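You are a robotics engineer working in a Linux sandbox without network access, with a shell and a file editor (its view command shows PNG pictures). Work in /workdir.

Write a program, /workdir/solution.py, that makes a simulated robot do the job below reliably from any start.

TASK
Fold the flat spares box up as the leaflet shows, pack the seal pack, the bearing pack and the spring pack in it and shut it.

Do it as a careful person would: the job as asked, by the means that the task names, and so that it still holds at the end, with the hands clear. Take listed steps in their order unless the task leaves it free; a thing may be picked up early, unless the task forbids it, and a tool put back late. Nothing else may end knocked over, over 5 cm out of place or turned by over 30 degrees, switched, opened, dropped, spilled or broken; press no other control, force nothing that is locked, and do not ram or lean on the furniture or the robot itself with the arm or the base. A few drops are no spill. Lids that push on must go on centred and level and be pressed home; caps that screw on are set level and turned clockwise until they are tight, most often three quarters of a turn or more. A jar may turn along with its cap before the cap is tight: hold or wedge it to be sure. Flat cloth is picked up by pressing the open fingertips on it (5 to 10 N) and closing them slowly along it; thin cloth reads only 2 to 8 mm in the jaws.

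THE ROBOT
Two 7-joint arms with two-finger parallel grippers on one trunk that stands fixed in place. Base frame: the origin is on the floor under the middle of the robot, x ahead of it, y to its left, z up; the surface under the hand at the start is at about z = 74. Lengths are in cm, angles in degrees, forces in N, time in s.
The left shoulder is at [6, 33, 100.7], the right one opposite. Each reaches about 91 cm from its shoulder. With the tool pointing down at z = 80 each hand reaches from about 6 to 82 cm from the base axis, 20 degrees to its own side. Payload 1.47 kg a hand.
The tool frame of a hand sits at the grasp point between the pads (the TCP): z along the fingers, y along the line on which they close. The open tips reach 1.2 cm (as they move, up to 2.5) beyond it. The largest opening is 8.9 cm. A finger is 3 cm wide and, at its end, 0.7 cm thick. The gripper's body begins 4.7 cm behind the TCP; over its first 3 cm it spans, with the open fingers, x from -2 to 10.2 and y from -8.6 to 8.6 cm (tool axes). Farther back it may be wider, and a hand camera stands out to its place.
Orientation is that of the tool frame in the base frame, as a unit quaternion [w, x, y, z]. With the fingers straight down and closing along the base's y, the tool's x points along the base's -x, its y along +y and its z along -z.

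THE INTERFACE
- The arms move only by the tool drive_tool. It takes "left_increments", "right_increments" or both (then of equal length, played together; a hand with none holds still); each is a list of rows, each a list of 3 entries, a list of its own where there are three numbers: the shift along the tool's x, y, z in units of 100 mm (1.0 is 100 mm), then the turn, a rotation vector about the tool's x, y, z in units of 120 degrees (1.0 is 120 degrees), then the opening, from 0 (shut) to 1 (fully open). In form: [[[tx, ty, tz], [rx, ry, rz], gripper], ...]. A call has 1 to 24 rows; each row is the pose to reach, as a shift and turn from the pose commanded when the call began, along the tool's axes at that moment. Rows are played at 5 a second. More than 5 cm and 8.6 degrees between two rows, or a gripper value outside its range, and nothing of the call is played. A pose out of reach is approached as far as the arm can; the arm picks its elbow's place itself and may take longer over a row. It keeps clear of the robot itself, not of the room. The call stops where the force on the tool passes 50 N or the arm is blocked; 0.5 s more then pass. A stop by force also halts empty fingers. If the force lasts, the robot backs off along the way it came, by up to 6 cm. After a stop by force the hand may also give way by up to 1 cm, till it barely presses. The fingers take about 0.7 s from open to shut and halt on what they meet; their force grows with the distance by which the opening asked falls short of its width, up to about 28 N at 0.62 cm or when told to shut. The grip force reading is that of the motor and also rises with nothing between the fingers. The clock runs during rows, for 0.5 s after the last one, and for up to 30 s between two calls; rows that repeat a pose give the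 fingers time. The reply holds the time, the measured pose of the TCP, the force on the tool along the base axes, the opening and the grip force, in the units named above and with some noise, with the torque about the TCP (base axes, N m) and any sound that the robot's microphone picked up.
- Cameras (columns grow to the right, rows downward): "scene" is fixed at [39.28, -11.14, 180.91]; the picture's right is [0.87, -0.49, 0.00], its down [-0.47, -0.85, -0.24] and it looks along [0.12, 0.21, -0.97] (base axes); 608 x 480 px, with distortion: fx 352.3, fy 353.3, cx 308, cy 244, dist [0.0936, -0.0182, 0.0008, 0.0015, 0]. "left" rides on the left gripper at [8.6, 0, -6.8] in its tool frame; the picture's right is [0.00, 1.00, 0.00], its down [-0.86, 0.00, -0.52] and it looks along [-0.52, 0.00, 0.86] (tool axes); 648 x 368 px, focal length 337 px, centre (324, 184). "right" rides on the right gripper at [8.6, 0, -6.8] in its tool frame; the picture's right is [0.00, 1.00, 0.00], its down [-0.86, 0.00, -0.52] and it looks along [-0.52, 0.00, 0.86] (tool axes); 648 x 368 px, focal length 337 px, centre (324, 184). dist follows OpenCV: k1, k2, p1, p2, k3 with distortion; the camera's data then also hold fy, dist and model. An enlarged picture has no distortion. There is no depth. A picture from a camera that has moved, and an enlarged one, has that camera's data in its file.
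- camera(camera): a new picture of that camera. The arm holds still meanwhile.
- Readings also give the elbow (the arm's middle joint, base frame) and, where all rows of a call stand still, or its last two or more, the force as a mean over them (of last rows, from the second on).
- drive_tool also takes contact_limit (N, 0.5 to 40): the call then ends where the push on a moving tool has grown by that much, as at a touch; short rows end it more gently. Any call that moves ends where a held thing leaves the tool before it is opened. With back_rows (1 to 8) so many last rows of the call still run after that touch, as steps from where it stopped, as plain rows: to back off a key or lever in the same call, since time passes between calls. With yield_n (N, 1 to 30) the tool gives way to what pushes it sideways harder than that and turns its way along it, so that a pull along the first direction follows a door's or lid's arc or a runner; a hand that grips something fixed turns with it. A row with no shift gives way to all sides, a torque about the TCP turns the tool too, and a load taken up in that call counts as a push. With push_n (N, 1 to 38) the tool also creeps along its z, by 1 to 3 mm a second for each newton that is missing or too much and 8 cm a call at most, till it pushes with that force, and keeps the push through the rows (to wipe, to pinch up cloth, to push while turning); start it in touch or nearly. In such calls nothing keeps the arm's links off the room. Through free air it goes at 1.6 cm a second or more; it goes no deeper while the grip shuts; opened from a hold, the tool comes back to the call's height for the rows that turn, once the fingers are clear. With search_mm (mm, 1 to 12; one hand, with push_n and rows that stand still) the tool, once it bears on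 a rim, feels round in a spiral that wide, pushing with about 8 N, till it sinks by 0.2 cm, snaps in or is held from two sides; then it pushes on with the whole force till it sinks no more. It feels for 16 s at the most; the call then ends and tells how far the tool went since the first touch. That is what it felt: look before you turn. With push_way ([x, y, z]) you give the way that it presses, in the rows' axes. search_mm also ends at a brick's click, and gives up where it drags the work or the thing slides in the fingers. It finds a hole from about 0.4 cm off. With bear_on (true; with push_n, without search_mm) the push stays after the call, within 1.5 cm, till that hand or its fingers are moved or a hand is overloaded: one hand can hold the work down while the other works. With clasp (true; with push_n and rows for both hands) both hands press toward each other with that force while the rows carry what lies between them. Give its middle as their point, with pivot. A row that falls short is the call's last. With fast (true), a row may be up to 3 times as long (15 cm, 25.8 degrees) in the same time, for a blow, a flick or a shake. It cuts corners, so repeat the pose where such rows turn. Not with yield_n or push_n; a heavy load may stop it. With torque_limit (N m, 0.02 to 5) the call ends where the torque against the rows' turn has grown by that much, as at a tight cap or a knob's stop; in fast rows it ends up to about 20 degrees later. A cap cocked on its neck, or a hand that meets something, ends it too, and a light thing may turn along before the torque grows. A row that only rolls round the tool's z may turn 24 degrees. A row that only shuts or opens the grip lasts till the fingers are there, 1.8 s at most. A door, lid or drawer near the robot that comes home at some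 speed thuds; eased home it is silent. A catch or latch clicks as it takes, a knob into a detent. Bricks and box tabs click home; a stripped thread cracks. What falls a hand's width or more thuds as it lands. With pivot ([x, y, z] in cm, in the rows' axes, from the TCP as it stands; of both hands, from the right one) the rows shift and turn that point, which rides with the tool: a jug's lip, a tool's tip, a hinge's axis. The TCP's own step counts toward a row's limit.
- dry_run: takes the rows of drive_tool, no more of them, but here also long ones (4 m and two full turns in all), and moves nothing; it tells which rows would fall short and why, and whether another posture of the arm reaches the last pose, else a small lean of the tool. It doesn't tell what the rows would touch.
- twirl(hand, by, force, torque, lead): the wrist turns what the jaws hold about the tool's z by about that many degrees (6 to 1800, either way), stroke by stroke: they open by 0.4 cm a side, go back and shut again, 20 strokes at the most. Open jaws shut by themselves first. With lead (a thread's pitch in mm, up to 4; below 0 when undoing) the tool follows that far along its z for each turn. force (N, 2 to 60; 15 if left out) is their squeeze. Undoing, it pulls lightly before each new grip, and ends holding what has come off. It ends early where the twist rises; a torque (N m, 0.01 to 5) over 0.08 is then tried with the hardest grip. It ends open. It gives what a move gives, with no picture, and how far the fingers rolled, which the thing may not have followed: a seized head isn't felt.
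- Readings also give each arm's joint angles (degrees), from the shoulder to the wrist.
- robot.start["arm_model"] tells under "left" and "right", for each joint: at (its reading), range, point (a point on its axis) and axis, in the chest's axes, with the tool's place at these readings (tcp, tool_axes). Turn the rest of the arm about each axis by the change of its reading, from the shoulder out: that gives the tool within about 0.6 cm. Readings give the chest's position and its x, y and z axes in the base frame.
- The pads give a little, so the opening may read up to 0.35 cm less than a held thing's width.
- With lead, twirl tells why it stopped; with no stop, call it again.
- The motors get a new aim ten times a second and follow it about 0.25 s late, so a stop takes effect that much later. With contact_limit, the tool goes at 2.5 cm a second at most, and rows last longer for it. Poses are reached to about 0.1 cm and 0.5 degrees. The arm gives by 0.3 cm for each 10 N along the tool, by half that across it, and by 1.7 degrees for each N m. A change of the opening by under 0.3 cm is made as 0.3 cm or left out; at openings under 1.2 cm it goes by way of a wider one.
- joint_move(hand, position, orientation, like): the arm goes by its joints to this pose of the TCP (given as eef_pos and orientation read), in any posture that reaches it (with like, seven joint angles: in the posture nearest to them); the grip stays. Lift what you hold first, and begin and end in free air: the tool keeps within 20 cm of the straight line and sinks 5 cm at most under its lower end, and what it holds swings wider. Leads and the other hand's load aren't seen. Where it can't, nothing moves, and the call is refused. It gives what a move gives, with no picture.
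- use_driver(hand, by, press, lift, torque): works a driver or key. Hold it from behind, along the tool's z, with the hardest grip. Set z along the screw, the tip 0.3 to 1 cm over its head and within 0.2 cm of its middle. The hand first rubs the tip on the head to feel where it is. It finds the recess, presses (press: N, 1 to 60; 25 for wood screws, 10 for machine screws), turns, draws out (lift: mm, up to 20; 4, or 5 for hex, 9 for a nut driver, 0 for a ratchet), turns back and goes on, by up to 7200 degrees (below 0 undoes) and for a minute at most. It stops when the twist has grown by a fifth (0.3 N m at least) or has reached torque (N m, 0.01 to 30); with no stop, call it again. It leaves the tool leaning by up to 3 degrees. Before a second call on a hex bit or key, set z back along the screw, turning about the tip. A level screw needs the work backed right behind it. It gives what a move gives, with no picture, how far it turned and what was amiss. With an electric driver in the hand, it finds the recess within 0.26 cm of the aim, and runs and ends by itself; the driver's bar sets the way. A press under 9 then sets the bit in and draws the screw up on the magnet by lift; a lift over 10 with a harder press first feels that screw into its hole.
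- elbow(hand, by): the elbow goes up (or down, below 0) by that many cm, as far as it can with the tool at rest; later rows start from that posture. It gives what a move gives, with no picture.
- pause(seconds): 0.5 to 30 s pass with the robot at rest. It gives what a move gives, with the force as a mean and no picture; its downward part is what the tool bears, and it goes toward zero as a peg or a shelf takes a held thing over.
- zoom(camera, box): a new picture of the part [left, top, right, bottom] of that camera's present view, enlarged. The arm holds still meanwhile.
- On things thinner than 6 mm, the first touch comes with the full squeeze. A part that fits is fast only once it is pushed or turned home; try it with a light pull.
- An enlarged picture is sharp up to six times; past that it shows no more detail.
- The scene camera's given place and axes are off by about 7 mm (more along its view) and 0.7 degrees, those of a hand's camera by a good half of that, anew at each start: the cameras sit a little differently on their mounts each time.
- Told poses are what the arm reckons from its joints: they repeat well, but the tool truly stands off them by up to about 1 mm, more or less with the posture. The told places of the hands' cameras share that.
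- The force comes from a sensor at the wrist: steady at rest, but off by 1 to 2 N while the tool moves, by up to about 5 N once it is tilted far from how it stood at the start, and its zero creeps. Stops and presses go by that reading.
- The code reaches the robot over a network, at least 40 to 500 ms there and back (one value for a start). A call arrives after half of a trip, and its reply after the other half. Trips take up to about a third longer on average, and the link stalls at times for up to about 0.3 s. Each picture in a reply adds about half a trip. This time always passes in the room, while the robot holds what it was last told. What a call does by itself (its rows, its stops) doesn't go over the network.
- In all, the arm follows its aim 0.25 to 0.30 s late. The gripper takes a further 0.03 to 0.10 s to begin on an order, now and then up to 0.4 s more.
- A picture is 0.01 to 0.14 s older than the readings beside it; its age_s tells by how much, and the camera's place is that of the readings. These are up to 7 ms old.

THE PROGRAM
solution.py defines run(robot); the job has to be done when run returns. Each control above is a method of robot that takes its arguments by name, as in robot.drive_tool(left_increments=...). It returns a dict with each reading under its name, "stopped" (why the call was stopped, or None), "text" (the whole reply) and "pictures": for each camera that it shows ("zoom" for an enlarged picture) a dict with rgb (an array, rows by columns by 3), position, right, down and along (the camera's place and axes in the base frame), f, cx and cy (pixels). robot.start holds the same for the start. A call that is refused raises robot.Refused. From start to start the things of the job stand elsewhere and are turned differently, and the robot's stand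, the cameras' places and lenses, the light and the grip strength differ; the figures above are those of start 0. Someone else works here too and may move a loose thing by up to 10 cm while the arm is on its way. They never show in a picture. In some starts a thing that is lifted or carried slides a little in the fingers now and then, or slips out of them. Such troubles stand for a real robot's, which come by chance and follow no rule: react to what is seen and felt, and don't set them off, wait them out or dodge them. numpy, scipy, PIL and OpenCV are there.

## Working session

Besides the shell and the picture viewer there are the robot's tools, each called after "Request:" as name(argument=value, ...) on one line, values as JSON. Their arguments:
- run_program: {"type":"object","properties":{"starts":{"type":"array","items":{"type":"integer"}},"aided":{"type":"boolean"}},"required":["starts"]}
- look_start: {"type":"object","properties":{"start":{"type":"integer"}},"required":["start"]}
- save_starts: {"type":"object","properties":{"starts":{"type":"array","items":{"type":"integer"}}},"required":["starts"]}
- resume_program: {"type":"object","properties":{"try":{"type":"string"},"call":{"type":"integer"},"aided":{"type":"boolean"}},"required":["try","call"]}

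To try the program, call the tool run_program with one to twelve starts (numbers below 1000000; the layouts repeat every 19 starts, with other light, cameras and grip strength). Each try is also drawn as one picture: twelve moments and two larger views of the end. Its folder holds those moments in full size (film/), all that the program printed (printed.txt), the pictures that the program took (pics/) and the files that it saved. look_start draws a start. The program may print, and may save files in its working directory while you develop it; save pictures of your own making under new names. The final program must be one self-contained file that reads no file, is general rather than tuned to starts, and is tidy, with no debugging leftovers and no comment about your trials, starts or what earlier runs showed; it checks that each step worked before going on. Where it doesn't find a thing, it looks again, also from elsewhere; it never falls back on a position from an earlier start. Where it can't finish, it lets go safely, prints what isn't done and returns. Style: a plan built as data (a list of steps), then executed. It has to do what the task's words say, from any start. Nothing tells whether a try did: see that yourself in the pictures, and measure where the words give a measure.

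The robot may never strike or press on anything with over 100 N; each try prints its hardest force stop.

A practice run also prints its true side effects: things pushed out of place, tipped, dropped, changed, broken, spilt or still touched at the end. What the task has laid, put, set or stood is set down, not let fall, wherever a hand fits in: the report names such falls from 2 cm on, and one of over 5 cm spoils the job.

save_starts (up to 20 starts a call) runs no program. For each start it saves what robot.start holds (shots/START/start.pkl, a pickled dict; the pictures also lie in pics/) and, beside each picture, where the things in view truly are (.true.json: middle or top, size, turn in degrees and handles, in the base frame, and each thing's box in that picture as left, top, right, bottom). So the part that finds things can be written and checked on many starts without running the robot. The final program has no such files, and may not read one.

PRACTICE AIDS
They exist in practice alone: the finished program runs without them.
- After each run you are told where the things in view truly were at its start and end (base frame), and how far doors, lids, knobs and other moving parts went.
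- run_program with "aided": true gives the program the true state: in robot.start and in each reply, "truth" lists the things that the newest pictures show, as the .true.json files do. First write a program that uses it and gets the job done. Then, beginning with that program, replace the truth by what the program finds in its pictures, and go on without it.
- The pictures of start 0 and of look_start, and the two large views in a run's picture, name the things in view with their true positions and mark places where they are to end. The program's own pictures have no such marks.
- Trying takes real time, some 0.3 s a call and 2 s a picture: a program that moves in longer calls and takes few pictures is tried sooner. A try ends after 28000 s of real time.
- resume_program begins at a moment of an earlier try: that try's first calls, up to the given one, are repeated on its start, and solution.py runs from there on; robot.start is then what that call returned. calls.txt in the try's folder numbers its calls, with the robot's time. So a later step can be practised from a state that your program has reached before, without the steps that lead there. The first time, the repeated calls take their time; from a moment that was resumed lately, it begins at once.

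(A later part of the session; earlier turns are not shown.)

```bash
cd /workdir/src; cat d_job.py
```

```text
# ---------------------------------------------------------------- the job

MIDDLE = np.array([0, 4.0, 0])
MAP_X, MAP_Y = np.indices(MAP_SHAPE) * MAP_CELL + MAP_CORNER[:, None, None]


def footprint(slabs):
    """The cells of the map that lie under convex blocks."""
    mask = np.zeros(MAP_SHAPE, np.uint8)
    for slab in slabs:
        cells = (slab[:, :2] - MAP_CORNER)[:, ::-1] / MAP_CELL
        cv2.fillConvexPoly(mask, cv2.convexHull(np.int32(cells * 8)), 1, shift=3)
    return mask > 0


def room(free):
    """For each cell of the map, how far it is from the nearest cell that is not free."""
    return ndimage.distance_transform_edt(free) * MAP_CELL


def cell(point):
    return tuple(np.clip(np.round((point[:2] - MAP_CORNER) / MAP_CELL), 0, np.array(MAP_SHAPE) - 1).astype(int))


def lid_axes(wall, lid):
    """The lid's crease in the box frame, the way along the lid and the way into it, for these crease angles."""
    a = wall + lid
    return (np.array([0, 6.4 + 4.8 * cosd(wall), CARD / 2 + 4.8 * sind(wall)]),
            np.array([0, cosd(a), sind(a)]), np.array([0, -sind(a), cosd(a)]))


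class Job:
    """What is known of the table, the box and the packs, and the moves that work on them."""

    def __init__(self, robot):
        self.rig = Rig(robot)
        self.eyes = Eyes(self.rig, TABLE)
        self.box, self.angles, self.loose = None, dict.fromkeys(BOX.hinges, 0.0), {}
        self.packs, self.bent = {}, {}
        self.sides = self.bare = self.station = None
        self.holder = None

    # ------------------------------------------------------------ looking

    @property
    def table(self):
        return Frame(0, 0, self.eyes.table, 0)

    @property
    def locked(self):
        return self.rig.heard.count('click') >= 2

    def box_slabs(self, frame=None):
        return BOX.slabs(BOX.placed(frame or self.box, self.angles))

    def pack_slabs(self, name):
        return PACK_SOLIDS[name].slabs(PACK_SOLIDS[name].placed(self.packs[name], {}))

    def on_table(self, margin=0.0):
        near, right, left = self.sides
        return (MAP_X > near + margin) & (MAP_Y > right + margin) & (MAP_Y < left - margin)

    def overview(self, ahead=56):
        """Pictures of the whole table from high up on both sides."""
        self.let_go()
        views = []
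        for y, outward in ((34, 0), (42, 22)):
            self.rig.go({h: [self.table.tip([ahead, s * y, 34], s * EY, lean(outward, s * EY), MAX_GAP)]
                         for h, s in SIDE.items()}, settle=1)
            views += [self.eyes.view(h) for h in HANDS]
        return views

    def fit_box(self, views, frame, folded=()):
        """Fit the box near a frame; the creases in `folded` may stand at any angle."""
        angles = dict(self.angles)
        for name in folded:
            parent = BOX.panels[name].parent
            if parent in folded and 'ear' not in name:
                choices = [{parent: a, name: b} for a, b in itertools.product(range(0, 105, 8), range(0, 105, 12))]
            else:
                choices = [{name: a} for a in range(-20 if 'ear' in name else 0, 125, 5)]
            angles.update(max([{name: angles[name]}] + choices, key=lambda choice: (
                self.eyes.overlap(views, BOX, 'card', frame, {**angles, **choice})
                - 3 * sum(abs({**angles, **choice}[n] - self.angles[n]) for n in folded))))
        upright = [name for name in self.loose if 'ear' in name or 'side' in name and angles[name] > 55]
        fit = self.eyes.fit(views, BOX, 'card', frame, angles, {n: s for n, s in self.loose.items() if n not in upright})
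        for name in upright:
            angle = self.eyes.cut_edge(views, fit.frame, fit.angles, name)
            if angle is not None:
                fit.angles[name] = angle
        return fit

    def find_box(self, views, folded=()):
        """Take the box's place and angles from these pictures, if they show it; it may have been moved."""
        fits = [self.fit_box(views, self.box, folded)] if self.box else []
        if not fits or fits[0].share < 0.55:
            guess = self.box or Frame(55, 0, self.eyes.table, 0)
            frame = self.eyes.search(views, BOX, 'card', guess, self.angles, guess.yaw + np.arange(0, 360, 6))
            fits.append(self.fit_box(views, frame, folded))
        fit = max(fits, key=lambda f: f.count)
        if fit.share < 0.45 or fit.count < 60:
            return False
        self.box, self.angles = fit.frame, fit.angles
        return True

    def look(self, **expected):
        """Find the box from where the hands are, else from above. Name the creases just folded with their angles."""
        expected = {name.replace('_', ' '): angle for name, angle in expected.items()}
        self.angles.update(expected)
        self.loose.update(dict.fromkeys(expected, 6.0))
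        if self.find_box([self.eyes.view(h) for h in HANDS], expected):
            return
        held = self.holder
        if not self.find_box(self.overview(), list(self.loose)):
            raise Trouble('the box is not to be seen')
        self.watch(*HANDS)
        if held:
            raise Trouble('the box had to be let go to be seen')

    def find_pack(self, name, views):
        """Take a pack's place from these pictures, if they show it."""
        solid, colour = PACK_SOLIDS[name], PACKS[name].colour
        guess = self.packs.get(name) or Frame(55, 0, 0, 0)
        frame = self.eyes.search(views, solid, colour, Frame(*guess.origin[:2], self.eyes.table, 0), {},
                                 range(0, 180, 15), self.on_table())
        if footprint(self.box_slabs())[cell(frame.origin)]:
            frame.origin[2] += CARD
        fit = self.eyes.fit(views, solid, colour, frame, {}, {})
        if fit.share < 0.45 or fit.count < 15:
            return False
        self.packs[name] = fit.frame
        return True

    def find_packs(self, names):
        """Look over the whole table for packs, again from elsewhere for those that are missed."""
        for ahead in (56, 44, 66):
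            views = self.overview(ahead)
            names = [name for name in names if not self.find_pack(name, views)]
            if not names:
                return views
        raise Trouble(f'the {names[0]} is not to be seen')

    # ------------------------------------------------------------ small moves

    def raised(self, hand, height):
        """The hand's pose, lifted straight up till its fingertips are that high over the table."""
        return self.rig.cmd[hand].moved(EZ * max(0, self.eyes.table + height - self.rig.tip(hand)[2]))

    def watch(self, *hands):
        """Lift these hands to where their cameras see the whole box."""
        height = 29 if self.angles['back wall'] > 15 else 22
        self.rig.go({h: [self.raised(h, 9), self.box.tip([SIDE[h] * 14, 5, height], SIDE[h] * EX)] for h in hands},
                    settle=1, slack=8)

    def release(self):
        """Take the hand that pins the box off it."""
        if self.holder:
            hand, self.holder = self.holder[0], None
            self.rig.sync(hand)
            self.rig.move(hand, self.raised(hand, 9))
            self.rig.sync(hand)
            self.watch(hand)

    def let_go(self):
        """Open the fingers a little and draw both hands back along them and up, clear of everything."""
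        self.holder = None
        for hand in sorted(HANDS, key=lambda h: -self.rig.tip(h)[2]):
            self.rig.sync(hand)
            pose = self.rig.cmd[hand]
            if self.rig.tip(hand)[2] > self.eyes.table + 20:
                continue
            if self.rig.gap(hand) > 0.15:
                pose = pose.opened(min(self.rig.gap(hand) + 1.2, MAX_GAP))
            try:
                self.rig.move(hand, pose, settle=2, slack=8)
                self.rig.move(hand, pose.moved(EZ * 4 - pose.R[:, 2] * 3), step=2, slack=8)
                self.rig.move(hand, self.raised(hand, 22), slack=8)
            except Trouble as trouble:
                print(f'the {hand} hand did not come free: {trouble}')
            self.rig.sync(hand)

    def land(self, hand, pose):
        """Press a fingertip lightly on the table near a pose; gives how far over that pose it rests."""
        self.rig.move(hand, pose.moved(EZ * 0.8), settle=3)
        self.rig.tare(hand)
        self.rig.move(hand, pose.moved(EZ * 0.2), contact_limit=8)
        self.rig.press(hand, [self.rig.cmd[hand]] * 5, 6, way=-EZ)
        rise = self.rig.cmd[hand].p[2] - pose.p[2]
        if self.rig.force(hand)[2] < 2:
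            raise Trouble('the finger found no table under it')
        return rise

    def hold(self, hand, X, Y, bearing=0, tilt=15):
        """Pin the base of the box to the table with one shut hand."""
        self.bring_back()
        if self.holder == (hand, X, Y):
            return
        self.release()
        out = np.array([SIDE[hand] * cosd(bearing), sind(bearing), 0])

        def tip(height):
            return self.box.tip([X, Y, height], out, lean(tilt, -out), at=(1.5, 0, 0))

        self.rig.move(hand, tip(12), tip(6.5), settle=2)
        self.rig.tare(hand)
        self.rig.move(hand, tip(0.7), contact_limit=6)
        inward = self.rig.arm[hand].points[1] - self.box.origin
        self.rig.press(hand, [self.rig.cmd[hand]] * 8, 26, way=lean(8, inward), bear_on=True)
        self.holder = hand, X, Y
        self.look()
        if np.linalg.norm(self.box.local(self.rig.tip(hand, (1.5, 0, 0))) - [X, Y, CARD]) > 1.5:
            raise Trouble('the box was not where the hand came down')

    # ------------------------------------------------------------ packs

    def grasps(self, name):
        """The ways to take a pack across its width, best first, as hand and tool orientation."""
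        frame, pack = self.packs[name], PACKS[name]
        others = [slab for other in self.packs if other != name for slab in self.pack_slabs(other)]
        walls = [slab for slab in self.box_slabs() if np.ptp(slab[:, 2]) > 1 and slab[:, 2].min() < frame.origin[2] + 2]
        space = room(~footprint(others + walls))
        options = []
        for hand, arm in self.rig.arm.items():
            out = unit((frame.origin - arm.points[1]) * [1, 1, 0])
            for a in range(90, 450, 90 if pack.width == pack.length else 180):
                x = heading(frame.yaw + a)
                if x @ out < -0.3:
                    continue
                fingers = [frame.origin + np.cross(EZ, x) * s * (pack.width / 2 + 1) + x * t
                           for s in (1, -1) for t in (1, -1)]
                tight = max(0, 1.2 - min(space[cell(p)] for p in fingers))
                for tilt, toward in ((0, out), (8, out), (15, x * (x @ out)), (28, x * (x @ out))):
                    R = aim(lean(tilt, toward + 1e-6), x)
                    spare = min(arm.spare_reach(Pose(frame.origin + EZ * z, R, 0)) for z in (3, 12))
                    if spare > 0:
                        options.append((tilt + 20 * tight - 3 * x @ out - min(spare, 25) / 2, hand, R))
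        if not options:
            raise Trouble(f'the {name} is out of reach')
        return [option[1:] for option in sorted(options, key=lambda option: option[0])]

    @staticmethod
    def grip_pose(frame, R, height, gap):
        """The pose with the lowest corner of the fingertips that high over the foot of a pack in this frame."""
        low = 1.5 * abs(R[2, 0]) + 3 * abs(R[2, 1])
        return Pose(frame.origin + EZ * (0.35 + low + height) - R[:, 2] * 2.45, R, gap)

    def pick(self, name):
        """Take a pack and lift it a little. Gives the hand and its orientation in the frame of the pack."""
        width = PACKS[name].width
        for _ in range(4):
            hand, R = self.grasps(name)[0]
            aimed = self.packs[name]
            inside = footprint(self.box_slabs())[cell(aimed.origin)]
            gap = width + (1.2 if inside else 2.6)
            self.stand_aside(OTHER[hand])
            self.rig.move(hand, self.raised(hand, 22), self.grip_pose(aimed, R, 14, gap),
                          self.grip_pose(aimed, R, 8, gap), settle=2)
            if not self.find_pack(name, [self.eyes.view(hand)]):
                self.find_packs([name])
            elif np.linalg.norm(self.packs[name].origin - aimed.origin) < 1.5:
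                break
        else:
            raise Trouble(f'the {name} does not stay in one place')
        frame = self.packs[name]
        R = turn(EZ, wrap(4 * (frame.yaw - aimed.yaw)) / 4) @ R
        self.rig.move(hand, self.grip_pose(frame, R, 5.5 if inside else 2.5, gap), settle=1)
        self.rig.move(hand, self.grip_pose(frame, R, 0, gap), contact_limit=6)
        self.rig.move(hand, self.grip_pose(frame, R, 0, width - 0.3), settle=2)
        if self.rig.gap(hand) < width - 0.45 or self.rig.gap(hand) > width + 0.5 or not self.gripping(hand):
            raise Trouble(f'the fingers missed the {name}')
        return hand, turn(EZ, -bearing_of(R[:, 1])) @ R

    def gripping(self, hand):
        return self.rig.last[hand + '_grasp_force'] > 3

    def stand_aside(self, hand):
        s = SIDE[hand]
        aside = self.table.tip([48, s * 36, 28], s * EY)
        if self.rig.cmd[hand].distance(aside)[0] > 15:
            self.rig.move(hand, self.raised(hand, 22), aside)

    def carry(self, name, hand, hold, route):
        """Carry a held pack along (frame, height) stops, set it down at the last frame and let go of it."""
        width = PACKS[name].width
        poses = [self.grip_pose(frame, frame.R @ hold, height, width - 0.3) for frame, height in route]
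        end = route[-1][0]
        self.rig.move(hand, *poses, step=3, settle=1, carrying=True)
        if not self.gripping(hand):
            raise Trouble(f'the {name} slipped out')
        down = self.grip_pose(end, end.R @ hold, 0, width - 0.3)
        try:
            self.rig.move(hand, down, step=1, carrying=True, contact_limit=5)
        except Trouble:
            if self.rig.cmd[hand].p[2] - down.p[2] > 1.2:
                raise
        self.packs[name] = end
        down = self.rig.cmd[hand].opened(width + 0.8)
        self.rig.move(hand, down, settle=2)
        self.rig.move(hand, down.moved(EZ * 9), settle=1)

    def held_frame(self, name, hand):
        """The frame of a pack that was just taken, turned as the fingers close."""
        return Frame(*self.packs[name].origin, bearing_of(self.rig.cmd[hand].R[:, 1]))

    def height_over(self, name, start, end):
        """How high a pack has to be carried between two places to pass over all that lies between."""
        height = 1.0
        for slab in self.box_slabs() + [s for other in self.packs if other != name for s in self.pack_slabs(other)]:
            space = room(~footprint([slab]))
            if min(space[cell(start + (end - start) * t)] for t in np.linspace(0, 1, 30)) < 5:
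                height = max(height, slab[:, 2].max() - self.eyes.table + 0.7)
        return height

    # ------------------------------------------------------------ making room

    def survey(self):
        """Find the box, the table's edges and the packs, and choose where to fold."""
        for hand, s in SIDE.items():
            self.rig.hop(hand, self.table.tip([52, s * 34, 34], s * EY, gap=MAX_GAP))
        views = self.overview()
        if not self.find_box(views):
            views += self.overview(44) + self.overview(66)
            if not self.find_box(views):
                return False
        self.sides = self.eyes.table_sides(views, self.box_slabs())
        self.bare = self.eyes.bare_table(views, self.sides)
        missed = [name for name in PACKS if not self.find_pack(name, views)]
        if missed:
            self.find_packs(missed)
        covered = self.box_slabs() + [slab for name in PACKS for slab in self.pack_slabs(name)]
        self.bare |= (room(~footprint(covered)) < 2.5) & self.on_table()
        self.station = Frame(max(51.5, self.sides[0] + 7), -10, self.eyes.table, 90)
        return True

    def route(self):
        """The frames that the flat box is dragged through: over to the station, round, and into place."""
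        if abs(wrap(self.station.yaw - self.box.yaw)) < 15:
            return [self.station]
        centre = self.station.point(MIDDLE)
        centre[0] = max(centre[0], self.sides[0] + 10)
        return [Frame(*(centre - turn(EZ, yaw) @ MIDDLE), yaw) for yaw in (self.box.yaw, 90)] + [self.station]

    def work_area(self):
        """The cells that the box sweeps on its route and that the fingers need around it."""
        slabs, frames = [], [self.box] + self.route()
        for a, b in zip(frames, frames[1:]):
            for t in np.linspace(0, 1, 25):
                yaw = a.yaw + t * wrap(b.yaw - a.yaw)
                middle = a.point(MIDDLE) * (1 - t) + b.point(MIDDLE) * t
                slabs += self.box_slabs(Frame(*(middle - turn(EZ, yaw) @ MIDDLE), yaw))
        slabs.append(self.station.point([(x, y, 0) for x in (-19, 19) for y in (-12, 12)]))
        return footprint(slabs)

    def in_the_way(self, name, area):
        upright = abs(self.grasps(name)[0][1][2, 2]) > 0.999
        return room(~area)[footprint(self.pack_slabs(name))].min() < 1.5 or not upright

    def parking(self, name, hand, hold, area):
        """The nearest free place and turn for a pack outside the work area."""
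        start, pack = self.held_frame(name, hand), PACKS[name]
        others = footprint([slab for other in self.packs if other != name for slab in self.pack_slabs(other)])
        radius = math.hypot(pack.width, pack.length) / 2
        space = np.minimum.reduce([room(~area) - 1.5, room(self.bare) - 0.5, room(~others) - 2]) - radius
        shoulder = self.rig.arm[hand].points[1]
        span = np.hypot(MAP_X - shoulder[0], MAP_Y - shoulder[1])
        cost = np.hypot(MAP_X - start.origin[0], MAP_Y - start.origin[1]) + 25 * np.clip(1 - space, 0, None)
        cost[(span > 66) | (span < 30) | (space < -1.5)] = np.inf
        best = np.unravel_index(np.argmin(cost), MAP_SHAPE)
        if not np.isfinite(cost[best]):
            return None
        return Frame(MAP_X[best], MAP_Y[best], self.eyes.table, start.yaw)

    def clear_packs(self):
        """Set aside the packs that lie where the box is to be turned and folded, or too far off."""
        area = self.work_area()
        for name in sorted(PACKS, key=lambda n: -abs(self.packs[n].origin[1] - self.station.origin[1])):
            if self.in_the_way(name, area):
                hand, hold = self.pick(name)
                start, end = self.held_frame(name, hand), self.parking(name, hand, hold, area)
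                if end is None:
                    raise Trouble(f'there is no room for the {name}')
                height = self.height_over(name, start.origin, end.origin)
                self.carry(name, hand, hold, [(start, height), (end, height)])
        self.find_box(self.find_packs(list(PACKS)))
        area = self.work_area()
        return not any(room(~area)[footprint(self.pack_slabs(name))].min() < 0.5 for name in PACKS)

    def drag(self, goal):
        """One stroke toward a frame, with a fingertip of each hand pressed on the box."""
        middle = self.box.point(MIDDLE)
        shift = (goal.point(MIDDLE) - middle) * 1.05
        spin = float(np.clip(wrap(goal.yaw - self.box.yaw) * 1.35, -50, 50))
        flat = footprint([slab for slab in self.box_slabs() if np.ptp(slab[:, 2]) < 1])
        raised = footprint([slab for slab in self.box_slabs() if np.ptp(slab[:, 2]) >= 1])
        inland = (room(ndimage.binary_closing(flat)) > 1.8) & (room(~raised) > 2.8)
        arms = {}
        for hand, s in SIDE.items():
            way = heading(90 * s - spin / 2)
            spots = [way * r - self.box.R[:, 1] * back for back in (4, 2, 0) for r in np.arange(5, 17, 0.5)]
            spots = [spot for spot in spots if inland[cell(middle + spot)]]
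            if not spots:
                raise Trouble('the box offers no place to drag it by')
            arms[hand] = spots[-1]

        def tip(hand, t, height):
            point = middle + shift * t + turn(EZ, spin * t) @ arms[hand]
            return self.table.tip([*point[:2], height], heading(60 * SIDE[hand] + spin * (t - 0.5)))

        self.rig.go({h: [tip(h, 0, 10), tip(h, 0, 2.5)] for h in HANDS}, settle=1)
        self.rig.go({h: [tip(h, 0, 0.55)] for h in HANDS}, contact_limit=8)
        self.rig.go({h: [self.rig.cmd[h]] * 3 for h in HANDS}, push_n=4)
        heights = {h: self.rig.tip(h)[2] - self.eyes.table for h in HANDS}
        for hand in HANDS:
            self.rig.sync(hand)
        self.rig.go({h: [tip(h, t, heights[h]) for t in np.linspace(0, 1, 15)[1:]] for h in HANDS}, push_n=4)
        for hand in HANDS:
            self.rig.sync(hand)
        self.rig.go({h: [self.raised(h, 5)] for h in HANDS})
        for hand in HANDS:
            self.rig.sync(hand)
        yaw = self.box.yaw + spin / 1.35
        self.box = Frame(*(middle + shift / 1.05 - turn(EZ, yaw) @ MIDDLE), yaw)
        middle = self.box.point(MIDDLE)
        self.rig.go({h: [self.table.tip([middle[0], middle[1] + s * 16, 27], s * EY)] for h, s in SIDE.items()},
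                    settle=1)
        self.look()

    def bring_box(self):
        """Drag the flat box to the station, its lid toward the robot."""
        def off(goal):
            return np.linalg.norm(goal.point(MIDDLE) - self.box.point(MIDDLE)), abs(wrap(goal.yaw - self.box.yaw))

        for _ in range(16):
            route = self.route()
            if len(route) == 1 and off(route[0])[0] < 0.9 and off(route[0])[1] < 2.5:
                return True
            self.drag(route[0] if len(route) == 1 or off(route[0])[0] > 5 else route[1])
        return False

    def bring_back(self):
        """Bring the box back to its station if it has strayed."""
        shift = self.box.origin - self.station.origin
        if np.linalg.norm(shift) > 3 or shift[0] > 2 or abs(wrap(self.box.yaw - self.station.yaw)) > 8:
            self.release()
            if self.locked:
                self.take_tray()
                self.leave_tray()
            elif not self.bring_box():
                raise Trouble('the box would not go back to its place')

    def calibrate(self):
        """Learn how the hand cameras sit on their mounts from pictures of the flat box from all round."""
        views, middle = [], self.box.point(MIDDLE)
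        for bearing, height in ((45, 22), (135, 30), (90, 14), (90, 24)):
            self.rig.go({h: [self.table.tip(middle * [1, 1, 0] + heading(s * bearing) * [5, 15, 0] + EZ * height,
                                            heading(s * bearing))] for h, s in SIDE.items()}, settle=2)
            views += [self.eyes.view(h) for h in HANDS]
            if not self.find_box(views[-2:]):
                return False
        for _ in range(2):
            fit = self.eyes.fit(views, BOX, 'card', self.box, {}, {}, calibrate=True)
            self.box = fit.frame
        if fit.share < 0.75:
            self.eyes.mount = {h: np.zeros(6) for h in HANDS}
        self.watch(*HANDS)
        return fit.share >= 0.75
```

```bash
cd /workdir/src; cat e_fold.py f_plan.py z_dev.py
```

```text
    # ------------------------------------------------------------ the tray

    def overbend(self, name, rest, first, most):
        """How far to bend a crease so that it springs back to `rest`: farther than last time if that fell short."""
        short = rest - self.angles[name]
        again = name in self.bent and 0 < short < 30
        self.bent[name] = min(self.bent[name] + 1.8 * short, most) if again else first
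        return self.bent[name]

    def at_side(self, hand, out, up):
        """The pose with the inner corner of the shut fingertips that far outside a side's crease and that high."""
        return self.box.tip([SIDE[hand] * (10.15 + out), 0, up], SIDE[hand] * EX, at=(-1.5, 0, 0))

    def round_side(self, hand, a, radius, off=0.15):
        return self.at_side(hand, radius * cosd(a) + off * sind(a), radius * sind(a) - off * cosd(a))

    def lift_side(self, hand):
        """Catch a flat side by its edge and lift it, so that a finger fits under it."""
        name = f'{hand} side'
        self.hold(OTHER[hand], -3 * SIDE[hand], 0)
        self.rig.move(hand, self.at_side(hand, 5.8, 9))
        floor = self.land(hand, self.at_side(hand, 5.8, 0)) - 0.08
        self.rig.move(hand, self.at_side(hand, 5.4, floor), self.at_side(hand, 3.6, floor), step=0.5, settle=2)
        lift = (2, 4, 6, 8, 11, 15, 20, 25, 32, 39, 46, 53, 62)
        self.rig.move(hand, *[self.at_side(hand, 3.6 * cosd(a), floor + 4.25 * sind(a)) for a in lift], settle=2)
        self.rig.move(hand, self.round_side(hand, 55, 5.1, 0), self.at_side(hand, 5.6, 4))
        self.watch(hand)
        self.look(**{name: 35})
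        return self.angles[name] > 22

    def bend_side(self, hand):
        """Bend a side well past upright, so that it springs back to there."""
        name = f'{hand} side'
        self.hold(OTHER[hand], -3 * SIDE[hand], 0)
        over = self.overbend(name, 88, 153, 162)
        self.rig.move(hand, self.at_side(hand, 5.8, 9), self.at_side(hand, 5.6, 0.6))
        self.rig.move(hand, self.at_side(hand, 1.2, 0.8), self.at_side(hand, 0.3, 2.9),
                      *[self.round_side(hand, a, 3.6) for a in (100, 120, 138, over)], step=0.8)
        self.rig.wait(15)
        self.rig.move(hand, self.round_side(hand, 125, 3.6), self.round_side(hand, 100, 3.6),
                      self.at_side(hand, 1.5, 3.4), self.at_side(hand, 1.5, 7), step=1.2)
        self.watch(hand)
        self.look(**{name: 88, f'{hand} front ear': -15, f'{hand} back ear': -15})
        return self.angles[name] > 84

    def fold_ear(self, hand, end):
        """Sweep an ear round into the tray with a shut hand, never dragging its side inward."""
        s, t, name = SIDE[hand], {'front': -1, 'back': 1}[end], f'{hand} {end} ear'
        self.hold(OTHER[hand], -3 * s, 0)
        first, dwell, rest, least = {'front': (153, 0.5, 82, 72), 'back': (162, 12, 96, 89)}[end]
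        over = self.overbend(name, rest, first, 172)

        def tip(inward, along, tilt=0.0, up=1.2):
            return self.box.tip([s * (10.15 - inward), t * (6.06 + along), up], s * EX, lean(tilt, -s * EX))

        def bend(a, radius=3.8):
            return tip(radius * sind(a) + 1.3 - 0.14 * cosd(a), radius * cosd(a) + 0.9 + 0.14 * sind(a))

        self.rig.move(hand, tip(-6.5, 4.3, 10, 7), tip(-6.5, 4.3, 10, 5.5))
        self.rig.move(hand, tip(-6.5, 4.3, 10), tip(5.2, 4.3, 10), *[bend(a) for a in np.linspace(90, over, 7)],
                      step=1.2, settle=2, contact_limit=12)
        self.rig.wait(dwell)
        self.rig.move(hand, *[bend(a) for a in np.linspace(over, 90, 4)], tip(5.1, 2.8), tip(5.1, 2.8, up=6.5))
        self.watch(hand)
        self.look(**{name: rest})
        return self.angles[name] > least

    def square_side(self, hand):
        """Push a side upright again; the front wall needs its ends to bear on."""
        name = f'{hand} side'
        self.hold(OTHER[hand], -3 * SIDE[hand], 0)
        self.rig.move(hand, self.at_side(hand, 3, 7), self.at_side(hand, 3, 2.5))
        self.rig.move(hand, self.at_side(hand, 0.1, 2.5), step=1, settle=8)
        self.rig.move(hand, self.at_side(hand, 2, 2.5), self.at_side(hand, 2, 7))
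        self.watch(hand)
        self.look(**{name: 87})
        return self.angles[name] > 83

    def raise_front(self):
        """Lift the front wall by the edge of the inner wall, rubbed upward with one pad, and push it upright.

        One corner of the pad starts the edge off the table; then the pad is canted and swivelled, so that its
        other corner takes over from well below the edge.
        """
        rig, hand, gap = self.rig, 'right', 4
        self.hold('left', 2.5, 3.8, bearing=30, tilt=18)
        inward, corner = self.box.R[:, 1], (-1.5, -gap / 2, 0)

        def tip(out, up, cant=0.0, swivel=0.0):
            R = turn(EZ, swivel) @ turn(EX, 5) @ turn(EY, -cant)
            return self.box.tip([1.2, -6.43 - out, up], -R[:, 0], -R[:, 2], gap, at=corner)

        def edge(up):
            return np.interp(up, range(9), [9.95, 9.91, 9.75, 9.45, 9.03, 8.45, 7.72, 6.8, 5.6])

        def rub(*heights):
            _, Y, now = self.box.local(rig.tip(hand, corner))
            poses = [tip(edge(z) - edge(now) - Y - 6.43, z, np.interp(z, [1.2, 2], [0, 17]),
                         np.interp(z, [2, 2.4], [4, -3])) for z in heights]
            rig.press(hand, poses, 7, way=inward, settle=2)
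            return rig.force(hand) @ inward < -1.5

        rig.move(hand, tip(6, 12), tip(10.7, 7, 0, 4), slack=2)
        floor = self.land(hand, tip(10.7, 0, 0, 4))
        rig.move(hand, tip(10.5, floor, 0, 4), tip(9.5, floor, 0, 4), step=0.4, settle=2)
        for heights in ((0.1, 0.2, 0.4, 0.6, *np.linspace(0.8, 2.4, 9)), np.linspace(2.7, 5, 8), np.linspace(5.3, 8, 9)):
            if not rub(*heights):
                raise Trouble('the pad lost the edge')
        rig.move(hand, tip(4.2, 8, 17), tip(2.8, 7.4, 9), tip(1.5, 6.6), tip(0.1, 6.3), tip(-0.5, 6.3), step=0.6,
                 settle=6)
        rig.move(hand, tip(2, 7), tip(7, 7.5), tip(8.5, 11), step=1.5, slack=2)
        rig.sync(hand)
        self.watch(hand)
        self.loose['inner wall'] = 6.0
        self.look(front_wall=47, wall_top=2)
        return self.angles['front wall'] > 25

    def roll_front(self):
        """Roll the inner wall over the ears and pinch it against the front wall."""
        hand, X = 'right', -2.5
        self.hold('left', 2.5, 3.8, bearing=30, tilt=18)

        def tip(Y, z, gap=0.0, tilt=0.0):
            return self.box.tip([X, Y, z], -EX, lean(tilt, EY), gap, at=(0, gap / 2 + 0.28, 0))

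        def roll(a, radius):
            top, crease = min(a, 90), np.interp(a, [46, 62, 105, 130], [-6.3, -6.6, -6.6, -6.35])
            return (crease + 0.64 * sind(top) + radius * sind(a) - 0.44 * cosd(a),
                    4.93 + 0.64 * cosd(top) + radius * cosd(a) + 0.14 * sind(a))

        def straddle(a):
            Y, z = roll(a, 3.4)
            return tip(Y, z, Y - 0.28 - np.interp(a, [110, 130], [-8.3, -6.65]), np.interp(a, [94, 110], [-6, 0]))

        def jaws(gap, z, pull=0.0):
            return self.box.tip([X, -6.62 + gap / 2 - pull, z + 0.08 * pull], -EX, gap=gap)

        def swung(a):
            """The fingertip on the inner wall as it is bent now, with the front wall at this angle."""
            _, Y, z = turn(EX, 90 - a) @ (np.r_[0, roll(bent, 3.2)] + EY * 6.43)
            return tip(Y - 6.43, z)

        bent = min(self.angles['wall top'] + self.angles['inner wall'], 85)
        wall = min(self.angles['front wall'], 80)
        clear = swung(wall).moved(self.box.R @ [0, -2.6, bent / 50 - 0.4])
        self.rig.move(hand, tip(-12, 14), clear.moved(EZ * 4), clear, slack=2)
        self.rig.move(hand, *[swung(a) for a in np.linspace(wall, 88, 6)],
                      *[tip(*roll(a, 3.7)) for a in (15, 30, 40, 46, 54, 62, 70, 79, 88) if a > bent], step=1, settle=2)
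        self.rig.move(hand, *[tip(*roll(88 + gap, 3.7 - gap * 0.05), gap, -gap * 1.2)
                              for gap in np.arange(1.3, 5.4, 0.4)], settle=2)
        self.rig.move(hand, *[straddle(a) for a in (94, 100, 107, 114, 121, 128, 130)], step=1, settle=1)
        if self.rig.gap(hand) < 4:
            self.rig.move(hand, *[jaws(3.6, z) for z in (2.2, 1.7, 1.2, 0.8, 0.5)], settle=2)
        if self.rig.gap(hand) > 4:
            self.rig.move(hand, self.rig.cmd[hand].opened(6.5), settle=2)
            self.rig.move(hand, self.raised(hand, 12))
            self.watch(hand)
            self.look(front_wall=50, wall_top=55, inner_wall=15)
            return False
        self.rig.move(hand, *[jaws(gap, 0.6) for gap in (3.2, 2.8, 2.4, 2.0, 1.6)], jaws(1.4, 0.6).opened(0), settle=2)
        for pull in (0.5, 1.0, 1.5):
            if self.rig.gap(hand) > 1.1:
                self.rig.move(hand, jaws(1.4, 0.6, pull).opened(0), settle=3)
        self.rig.move(hand, jaws(0.9, 0.6).opened(0), settle=2)
        self.rig.move(hand, jaws(0.9, 0.6).opened(3), settle=2)
        self.rig.move(hand, jaws(0.9, 7).opened(3))
        self.angles.update({f'{h} {part}': 89.5 for h in HANDS for part in ('side', 'front ear')})
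        self.loose = {}
        self.watch(hand)
        self.look(front_wall=89.5, wall_top=79, inner_wall=100)
        return self.angles['front wall'] > 80 and self.angles['wall top'] + self.angles['inner wall'] > 150

    def lock_tabs(self):
        """Press on the top of the front wall till both its tabs have clicked into their slots."""
        self.release()
        for hand in ('right', 'left'):
            if not self.locked:
                self.press_tabs(hand)
        self.angles.update({'front wall': 89.5, 'wall top': 81, 'inner wall': 98})
        self.loose = {}
        self.look()
        return self.locked

    def press_tabs(self, hand):
        s = SIDE[hand]
        top = self.box.tip([4 * s, -6.1, 5.6], s * EX)
        self.rig.move(hand, top.moved(EZ * 3), top, settle=2)
        self.rig.tare(hand)
        for force in (10, 20):
            if not self.locked:
                self.rig.press(hand, [self.rig.cmd[hand]] * 6, force)
        self.rig.move(hand, self.raised(hand, 9))
        self.rig.sync(hand)
        self.watch(hand)

    # ------------------------------------------------------------ the lid

    def side_grip(self, frame, gap=0.0, lift=0.0):
        """The right hand's pose astride its side wall."""
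        return Pose(frame.point([-10.15, -2.5, 4.26 + lift]), frame.R @ aim(-EZ, -EY), gap)

    def take_tray(self):
        """Take the tray by a side wall and slide it to where the lid is worked; the hand stays on."""
        near = self.sides[0]
        goal = Frame(float(np.clip(53.5, near + 8, near + 24)), -6, self.eyes.table, 90)
        self.rig.move('right', self.side_grip(self.box, 3, 10), self.side_grip(self.box, 3, 4), settle=1)
        self.rig.move('right', self.side_grip(self.box, 3), contact_limit=6)
        self.rig.move('right', self.side_grip(self.box), settle=3)
        if self.rig.gap('right') < 0.08:
            raise Trouble('the fingers missed the side wall')
        self.rig.move('right', self.side_grip(self.box, 0, 0.2), self.side_grip(goal, 0, 0.2), self.side_grip(goal),
                      step=1.5, settle=2, carrying=True)
        self.box = self.station = goal
        self.watch('left')
        self.look()
        if np.linalg.norm(self.box.origin - goal.origin) > 1.5 or abs(wrap(self.box.yaw - 90)) > 5:
            raise Trouble('the tray slipped in the fingers')

    def leave_tray(self):
        pose = self.rig.cmd['right'].opened(2)
        self.rig.move('right', pose, settle=2)
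        self.rig.move('right', pose.moved(EZ * 8))
        self.watch('right')

    def raise_back(self):
        """Get a finger under the end of the lid, where it overhangs the table, and push the back wall up."""
        self.take_tray()

        def tip(wall, lid, along, tilt, off=0.0):
            crease, u, inward = lid_axes(wall, lid)
            z, face = lean(tilt, -EY), np.array([0, -cosd(tilt), sind(tilt)])
            point = crease + u * along - inward * 0.14 + (z * 2.5 - face * (1.1 + off) if along > 15 else -face * 0.55)
            return self.box.tip(point + EX * 4, EX, z)

        under = tip(0, 0, 15.7, 25, 1.5)
        self.rig.move('left', under.moved(EZ * 12), under)
        lifts = (0, 0), (2, 1.5), (4, 3), (7, 5), (11, 8), (16, 12), (22, 16), (28, 21), (34, 26), (40, 30)
        self.rig.move('left', *[tip(wall, lid, 15.7, 25) for wall, lid in lifts], step=1.5)
        self.rig.move('left', tip(50, 35, 12, 35), tip(62, 33, 8.5, 45), tip(72, 25, 5, 50), tip(82, 15, 1.5, 50),
                      tip(91, 10, -0.7, 50), tip(94, 10, -0.7, 50), step=1.2)
        self.rig.wait(15)
        self.rig.move('left', tip(80, 15, 1.5, 50), tip(66, 20, 6, 50), tip(54, 16, 12, 40), tip(50, 14, 17, 25, 2),
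                      step=2)
        self.angles.update({'back wall': 44, 'lid': 18})
        self.rig.move('left', self.raised('left', 22))
        self.watch('left')
        self.leave_tray()
        self.look(back_wall=44, lid=18)
        return self.angles['back wall'] > 30

    def lid_now(self):
        return lid_axes(self.angles['back wall'], self.angles['lid'])

    def beside_lid(self, hand):
        return self.box.tip([SIDE[hand] * 20, 12, 24], SIDE[hand] * EX)

    def roll_wings(self):
        """Take both wings by their faces and roll them up."""
        self.bring_back()
        crease, u, inward = self.lid_now()

        def grip(hand, a, gap=0.0, back=0.0):
            wing = SIDE[hand] * EX * cosd(a) + inward * sind(a)
            point = crease + SIDE[hand] * EX * 9.7 + u * 7.8 + wing * 2.3
            return self.box.tip(point, wing, -u * cosd(15) - wing * sind(15)).opened(gap).backed(back)

        now = {h: self.angles[f'{h} wing'] for h in HANDS}
        self.rig.go({h: [self.beside_lid(h), grip(h, now[h], 5, 7), grip(h, now[h], 5)] for h in HANDS})
        self.rig.go({h: [grip(h, now[h])] for h in HANDS}, settle=3)
        self.rig.go({h: [grip(h, a) for a in np.linspace(now[h], 88, 12)[1:]] for h in HANDS}, settle=8)
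        self.rig.go({h: [grip(h, a) for a in (80, 72, 64, 56, 48)] for h in HANDS})
        self.rig.go({h: [grip(h, 48, 2)] for h in HANDS}, settle=2)
        self.rig.go({h: [grip(h, 48, 2, 10)] for h in HANDS})
        self.watch(*HANDS)
        self.look(left_wing=46, right_wing=46)
        return all(self.angles[f'{h} wing'] > 33 for h in HANDS)

    def pinch_wing(self, hand):
        """Squeeze a wing nearly flat against the lid, so that it springs back to a right angle."""
        name, out = f'{hand} wing', SIDE[hand] * EX
        self.hold(OTHER[hand], -4 * SIDE[hand], -0.5)
        crease, u, inward = self.lid_now()

        def pinch(a, clear=0.0, wide=0.0):
            z, x = -u * cosd(35) - out * sind(35), out * cosd(35) - u * sind(35)
            depth = 3 * sind(a) - 0.14 * cosd(a) + wide
            gap = depth + 0.14 + clear
< truncated lines 289-293 >
...5, 1, 0.6).moved(self.box.R @ out)
        self.rig.move(hand, self.beside_lid(hand), start.backed(4), start)
        self.rig.move(hand, *[pinch(a, np.interp(a, [90, 110], [0.4, 0])) for a in (*range(45, 146, 10), over)],
                      settle=3)
        self.rig.wait(10)
        self.rig.move(hand, *[pinch(a, 0.6 * (a < 100)) for a in (140, 125, 110, 95, 80, 65)], start,
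                      start.backed(6), self.beside_lid(hand))
        self.release()
        self.watch(hand)
        self.look(**{name: 93})
        return self.angles[name] > 85

    def fold_flap(self):
        """Take the lid's flap by its faces and bend it in."""
        self.bring_back()
        crease, u, inward = self.lid_now()

        def grip(a, gap=0.0, back=0.0):
            flap = u * cosd(a) + inward * sind(a)
            return self.box.tip(crease + u * 11.81 + flap * (1.1 + back) + EX * 3, EX, -flap).opened(gap)

        now = self.angles['flap']
        self.stand_aside('right')
        self.rig.move('left', grip(now, 5, 7), grip(now, 5))
        self.rig.move('left', grip(now), settle=3)
        self.rig.move('left', *[grip(a) for a in np.linspace(now, 98, 13)[1:]], settle=2)
        self.rig.wait(10)
        self.rig.move('left', grip(85), grip(70), grip(58))
        self.rig.move('left', grip(58, 2), settle=2)
        self.rig.move('left', grip(58, 2, 6), self.box.tip([14, 2, 26], EX))
        self.watch(*HANDS)
        self.look(flap=55)
        return self.angles['flap'] > 42

    # ------------------------------------------------------------ packing and shutting

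    def in_slot(self, name):
        frame, pack = self.packs[name], PACKS[name]
        off = np.abs(self.box.local(frame.origin)[:2] - [pack.slot, 0.4])
        period = 90 if pack.width == pack.length else 180
        return off[0] < 0.9 and off[1] < 1.0 and abs((frame.yaw - self.box.yaw + 45) % period - 45) < 12

    def put_in(self, name):
        """Set a pack down in its place in the tray."""
        self.bring_back()
        pack = PACKS[name]
        self.stand_aside('left' if self.packs[name].origin[1] < self.box.origin[1] else 'right')
        hand, hold = self.pick(name)
        s, start = SIDE[hand], self.held_frame(name, hand)
        yaw = self.box.yaw + (90 * (1 - s) / 2 * 2 - 90 if pack.width == pack.length else 180)
        x = turn(EZ, yaw) @ hold[:, 0]
        if x @ (EX + s * EY) < 0:
            yaw += 180
        slot = Frame(*self.box.point([pack.slot, 0.4, CARD]), yaw)
        near = Frame(*self.box.point([s * 17, -1, 0]), yaw)
        if abs(self.box.local(start.origin)[0]) < 17:
            route = [(start, 5.7), (slot, 5.4)]
        else:
            height = max(1.0, self.height_over(name, start.origin, near.origin))
            route = [(start, height), (near, height), (near, 5.7), (slot, 5.4)]
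        self.carry(name, hand, hold, route)
        self.rig.move(hand, self.raised(hand, 20))
        self.watch(*HANDS)
        views = [self.eyes.view(h) for h in HANDS]
        return self.find_box(views) and self.find_pack(name, views) and self.in_slot(name)

    def lid_push(self, wall, lid, along, tilt, off=0.0):
        """The left hand's pose with its shut tip on the outside of the lid."""
        crease, u, inward = lid_axes(wall, lid)
        z, face = lean(tilt, -EY), np.array([0, -cosd(tilt), sind(tilt)])
        bulge = max(p @ inward for s in (1, -1) for p in (s * face * 0.55, s * face * 1.25 - z * 0.9))
        return self.box.tip(crease + u * along - inward * (0.14 + off + bulge) + EX * 0.5, EX, z)

    def flap_push(self, lid, flap, off=0.0):
        """The right hand's pose with the edge of its shut tip on the outside of the flap."""
        crease, u, inward = lid_axes(90, lid)
        along, face = u * cosd(flap) + inward * sind(flap), u * sind(flap) - inward * cosd(flap)
        tilt = np.interp(flap + lid - 90, [10, 50], [0, 12])
        return self.box.tip(crease + u * 11.81 + along * 2.1 + face * (0.14 + off), -EY, lean(tilt, EY),
                            at=(-1.5, 0, 0))

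    def shut_lid(self):
        """Swing the lid over, tuck its flap in behind the front wall and press it level."""
        self.bring_back()
        rig, box = self.rig, self.box
        wall, lid = self.angles['back wall'], self.angles['lid']

        def swing(t, off=0.0):
            return self.lid_push(wall + (90 - wall) * t, lid + (46 - lid) * t, 8, 45, off)

        def rim(up):
            return box.tip([-1, -6.5, 5.07 + up], -EY, lean(18, EY))

        def behind(off, up=0.0):
            return box.tip([0, 7.41 + off, 3.2 + up], EX, lean(20, -EY))

        rig.move('left', box.tip([20, 18, 24], EX))
        rig.move('right', box.tip([-6, -8, 16], -EY), rim(4), rim(0.3), settle=2)
        rig.tare('right')
        rig.press('right', [rig.cmd['right']] * 6, 8, way=-EZ, bear_on=True)
        rig.move('left', swing(0, 3).moved(EZ * 8), swing(0, 2))
        rig.move('left', *[swing(t) for t in np.linspace(0, 1, 11)], step=1.5, settle=2)
        rig.sync('right')
        rig.move('right', rig.cmd['right'].moved(EZ), box.tip([-1, -9.5, 10], -EY, lean(6, EY)),
                 box.tip([-1, -9.5, 15], -EY))
        rig.sync('right')
        flap = self.angles['flap']
        rig.move('right', self.flap_push(46, flap, 2), self.flap_push(46, flap), self.flap_push(50, flap + 2),
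                 self.flap_push(53, flap + 3), step=1, settle=2)
        rig.move('left', swing(1, 2), behind(2, 6), behind(1), behind(0), step=2, settle=2)
        tuck = (58, 65), (62, 75), (65, 88), (68, 98), (72, 102), (76, 102), (78, 103)
        rig.move('right', *[self.flap_push(*angles) for angles in tuck], step=0.6, settle=2)
        rig.move('left', behind(1), step=0.5)
        rig.move('left', behind(1, 7), self.lid_push(90, 77, 7.5, 30, 2.5), self.lid_push(90, 78, 7.5, 30), step=1.5,
                 settle=2)
        rig.move('right', self.flap_push(78, 103, 0.8).moved(EZ * 0.5), self.flap_push(78, 103, 1.5).moved(EZ * 8),
                 step=1)
        rig.move('left', self.lid_push(90, 92, 7.5, 30), step=0.3, settle=2)
        rig.wait(15)
        rig.move('left', self.lid_push(90, 84, 7.5, 30), step=0.3)
        self.angles.update({'back wall': 88, 'lid': 92, 'flap': 88})
        self.watch(*HANDS)
        self.look(back_wall=88, lid=92)
        return self.angles['back wall'] + self.angles['lid'] > 174


# ---------------------------------------------------------------- the plan

TABLE = 74.0
Step = namedtuple('Step', 'name action arguments tries')
PLAN = [
    Step('find the box and the packs', Job.survey, (), 2),
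    Step('set the packs aside', Job.clear_packs, (), 5),
    Step('turn the flat box lid toward the robot', Job.bring_box, (), 3),
    Step('check the cameras on the flat box', Job.calibrate, (), 3),
    Step('lift the right side', Job.lift_side, ('right',), 4),
    Step('fold the right side up', Job.bend_side, ('right',), 3),
    Step('lift the left side', Job.lift_side, ('left',), 4),
    Step('fold the left side up', Job.bend_side, ('left',), 3),
    Step('fold the left front ear in', Job.fold_ear, ('left', 'front'), 3),
    Step('fold the left back ear in', Job.fold_ear, ('left', 'back'), 3),
    Step('stand the left side upright', Job.square_side, ('left',), 3),
    Step('fold the right front ear in', Job.fold_ear, ('right', 'front'), 3),
    Step('fold the right back ear in', Job.fold_ear, ('right', 'back'), 3),
    Step('stand the right side upright', Job.square_side, ('right',), 3),
    Step('fold the front wall up', Job.raise_front, (), 4),
    Step('roll the inner wall over the ears', Job.roll_front, (), 4),
    Step('press its tabs into the slots', Job.lock_tabs, (), 3),
    Step('fold the back wall and the lid up', Job.raise_back, (), 3),
    Step('fold the wings up', Job.roll_wings, (), 3),
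    Step('fold the left wing in', Job.pinch_wing, ('left',), 3),
    Step('fold the right wing in', Job.pinch_wing, ('right',), 3),
    Step('fold the flap in', Job.fold_flap, (), 3),
    *[Step(f'pack the {name}', Job.put_in, (name,), 5) for name in PACKS],
    Step('shut the lid', Job.shut_lid, (), 4),
]


def attempt(job, step):
    """Try a step till it has worked, looking afresh after any trouble."""
    for _ in range(step.tries):
        try:
            if step.action(job, *step.arguments):
                return True
            print(f'{step.name}: it did not work')
        except Trouble as trouble:
            print(f'{step.name}: {trouble}')
            try:
                job.let_go()
                if job.box:
                    job.watch(*HANDS)
                    job.look()
            except Trouble as more:
                print(f'{step.name}: {more}')
    return False


def run(robot):
    job = Job(robot)
    for done, step in enumerate(PLAN):
        if not attempt(job, step):
            print('Not done: ' + '; '.join(left.name for left in PLAN[done:]))
            break
    else:
        print('The box is folded, packed and shut.')
    try:
        job.let_go()
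    except Trouble as trouble:
        print(f'letting go: {trouble}')

import builtins, pickle, time, traceback
_log = open('log.txt', 'w')
def print(*a, **k):
    builtins.print(*a, **k, file=_log, flush=True)
log = print
np.set_printoptions(precision=2, suppress=True, linewidth=200)
TRUTH, NCALL, DATA, STEP = {}, [0], [], ['']
USE_TRUTH = False
def tname(n):
    n = n.replace('flat spares box ', '').replace('lid wing', 'wing').replace('lid flap', 'flap')
    return n.replace('left', '@').replace('right', 'left').replace('@', 'right')
def short(n): return n if n == 'lid' else ''.join(w[0] for w in n.split())
_call = Rig.call
def _dev_call(self, name, **args):
    r = _call(self, name, **args)
    NCALL[0] += 1
    for t in r.get('truth') or []:
        TRUTH[tname(t['name'])] = dict(t, call=NCALL[0])
    if r.get('stopped') or 'out of reach' in r['text']:
        log('   [%d] STOP' % NCALL[0], (r.get('stopped') or ''.join(re.findall('.*out of reach.*', r['text'])))[:130])
    if 'heard' in r['text']: log('   [%d]' % NCALL[0], *re.findall('heard.*', r['text']))
    if name == 'camera' and args['camera'] in HANDS:
        h = args['camera']
        DATA.append(dict(tag=STEP[0], call=NCALL[0], hand=h, pic={k: v for k, v in r['pictures'][h].items() if k != 'rgb'}, png=cv2.imencode('.png', r['pictures'][h]['rgb'])[1], truth=r.get('truth'), pose={k: (self.measured(k).p, self.measured(k).R, self.gap(k)) for k in HANDS}))
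    return r
Rig.call = _dev_call
def true_box():
    b = TRUTH['flat spares box']; yaws = [b['yaw']]
    for k, off in (('front wall', 180), ('back wall', 0), ('right side', 90), ('left side', -90)):
        if k in TRUTH:
            a = TRUTH[k]['axis']; d = wrap(math.degrees(math.atan2(a[1], a[0])) - off - b['yaw'])
            if abs(d) < 1: yaws += [b['yaw'] + d] * 2
    return Frame(*b['centre'][:2], 74, np.mean(yaws))
_find_box = Job.find_box
FITS = []
_fit_box = Job.fit_box
def _dev_fit_box(self, *a, **k):
    f = _fit_box(self, *a, **k); FITS.append(f); return f
Job.fit_box = _dev_fit_box
def _dev_find_box(self, views, folded=()):
    FITS.clear(); before = dict(box=self.box and (*self.box.origin, self.box.yaw), angles=dict(self.angles), loose=dict(self.loose), folded=list(folded), n=len(views), mount=dict(self.eyes.mount), white=dict(self.eyes.white))
    DATA[-1]['look'] = before
    ok = _find_box(self, views, folded)
    s = '  [%d] look %s' % (NCALL[0], ' '.join('%.2f/%d' % (f.share, f.count) for f in FITS))
    if self.box: s += ' at %.1f %.1f %.0f' % (*self.box.origin[:2], self.box.yaw)
    if 'flat spares box' in TRUTH and self.box:
        t = true_box(); e = t.local(self.box.origin); s += ' err %.2f %.2f %.1f |' % (e[0], e[1], wrap(self.box.yaw - t.yaw))
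        for n in BOX.hinges:
            if n in TRUTH and TRUTH[n]['call'] > NCALL[0] - len(views):
                a = TRUTH[n]['now']; d = self.angles.get(n, 0) - a
                if n in folded or abs(d) > 3 or abs(a - TRUTH.get('_' + n, 0)) > 3: s += ' %s %.0f(%+.0f)' % (short(n), a, d); TRUTH['_' + n] = a
                if USE_TRUTH: self.angles[n] = a if abs(a) > 0.5 else 0
        if USE_TRUTH: self.box, ok = t, True
    else: s += ' |' + ''.join(' %s %.0f' % (short(n), self.angles[n]) for n in folded)
    log(s)
    return ok
Job.find_box = _dev_find_box
_find_pack = Job.find_pack
def _dev_find_pack(self, name, views):
    ok = _find_pack(self, name, views)
    e = self.packs[name].origin[:2] - TRUTH[name]['centre'][:2] if ok and name in TRUTH else None
    if not ok or e is not None and np.abs(e).max() > (0.3 if self.eyes.mount['left'].any() else 0.9): log('  [%d] pack' % NCALL[0], name, ok, e)
    return ok
Job.find_pack = _dev_find_pack
_attempt = attempt
def attempt(job, step):
    STEP[0] = step.name
    state = {k: v for k, v in job.__dict__.items() if k not in ('rig', 'eyes')}
    enc = lambda v: ('F', *v.origin, v.yaw) if isinstance(v, Frame) else {k: enc(x) for k, x in v.items()} if isinstance(v, dict) else v
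    STATES[step.name] = pickle.dumps(dict(call=NCALL[0], job=enc(state), mount=job.eyes.mount, white=job.eyes.white, table=job.eyes.table, heard=job.rig.heard, cmd={h: (c.p, c.R, c.gap) for h, c in job.rig.cmd.items()}, model=MODEL[0]))
    log('[%d] t=%.0f %s' % (NCALL[0], job.rig.last['t'], step.name))
    return _attempt(job, step)
STATES, MODEL, RESUME = {}, [None], None
_run = run
def run(robot):
    try:
        if RESUME:
            import base64, zlib
            name, blob = RESUME; st = pickle.loads(zlib.decompress(base64.b64decode(blob)))
            robot.start.setdefault('arm_model', st['model'][0]); robot.start.setdefault('chest position', st['model'][1])
            for h in HANDS:
                c = st['cmd'][h]; x, y, z, w = Rotation.from_matrix(c[1]).as_quat()
                for k, v in (('_eef_pos', list(c[0])), ('_orientation', [w, x, y, z]), ('_finger_gap', c[2]), ('_ft_force', [0, 0, 0])): robot.start.setdefault(h + k, v)
            robot.start.setdefault('t', 0)
            dec = lambda v: Frame(*v[1:]) if isinstance(v, tuple) and v and v[0] == 'F' else {k: dec(x) for k, x in v.items()} if isinstance(v, dict) else v
            init = Job.__init__
            def _init(self, robot):
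                init(self, robot); self.__dict__.update(dec(st['job'])); self.eyes.mount, self.eyes.white, self.eyes.table = st['mount'], st['white'], st['table']
                self.angles = {**dict.fromkeys(BOX.hinges, 0.0), **self.angles}; self.rig.heard = st['heard']; self.rig.cmd = {h: Pose(*c) for h, c in st['cmd'].items()}
            Job.__init__ = _init; NCALL[0] = st['call']
            del PLAN[:[s.name for s in PLAN].index(globals().get('RENAME', name))]
        MODEL[0] = (robot.start['arm_model'], robot.start['chest position'])
        _run(robot)
    except Exception:
        log(traceback.format_exc()[-900:])
    finally:
        pickle.dump(DATA, open('data.pkl', 'wb')); pickle.dump(STATES, open('states.pkl', 'wb'))
```

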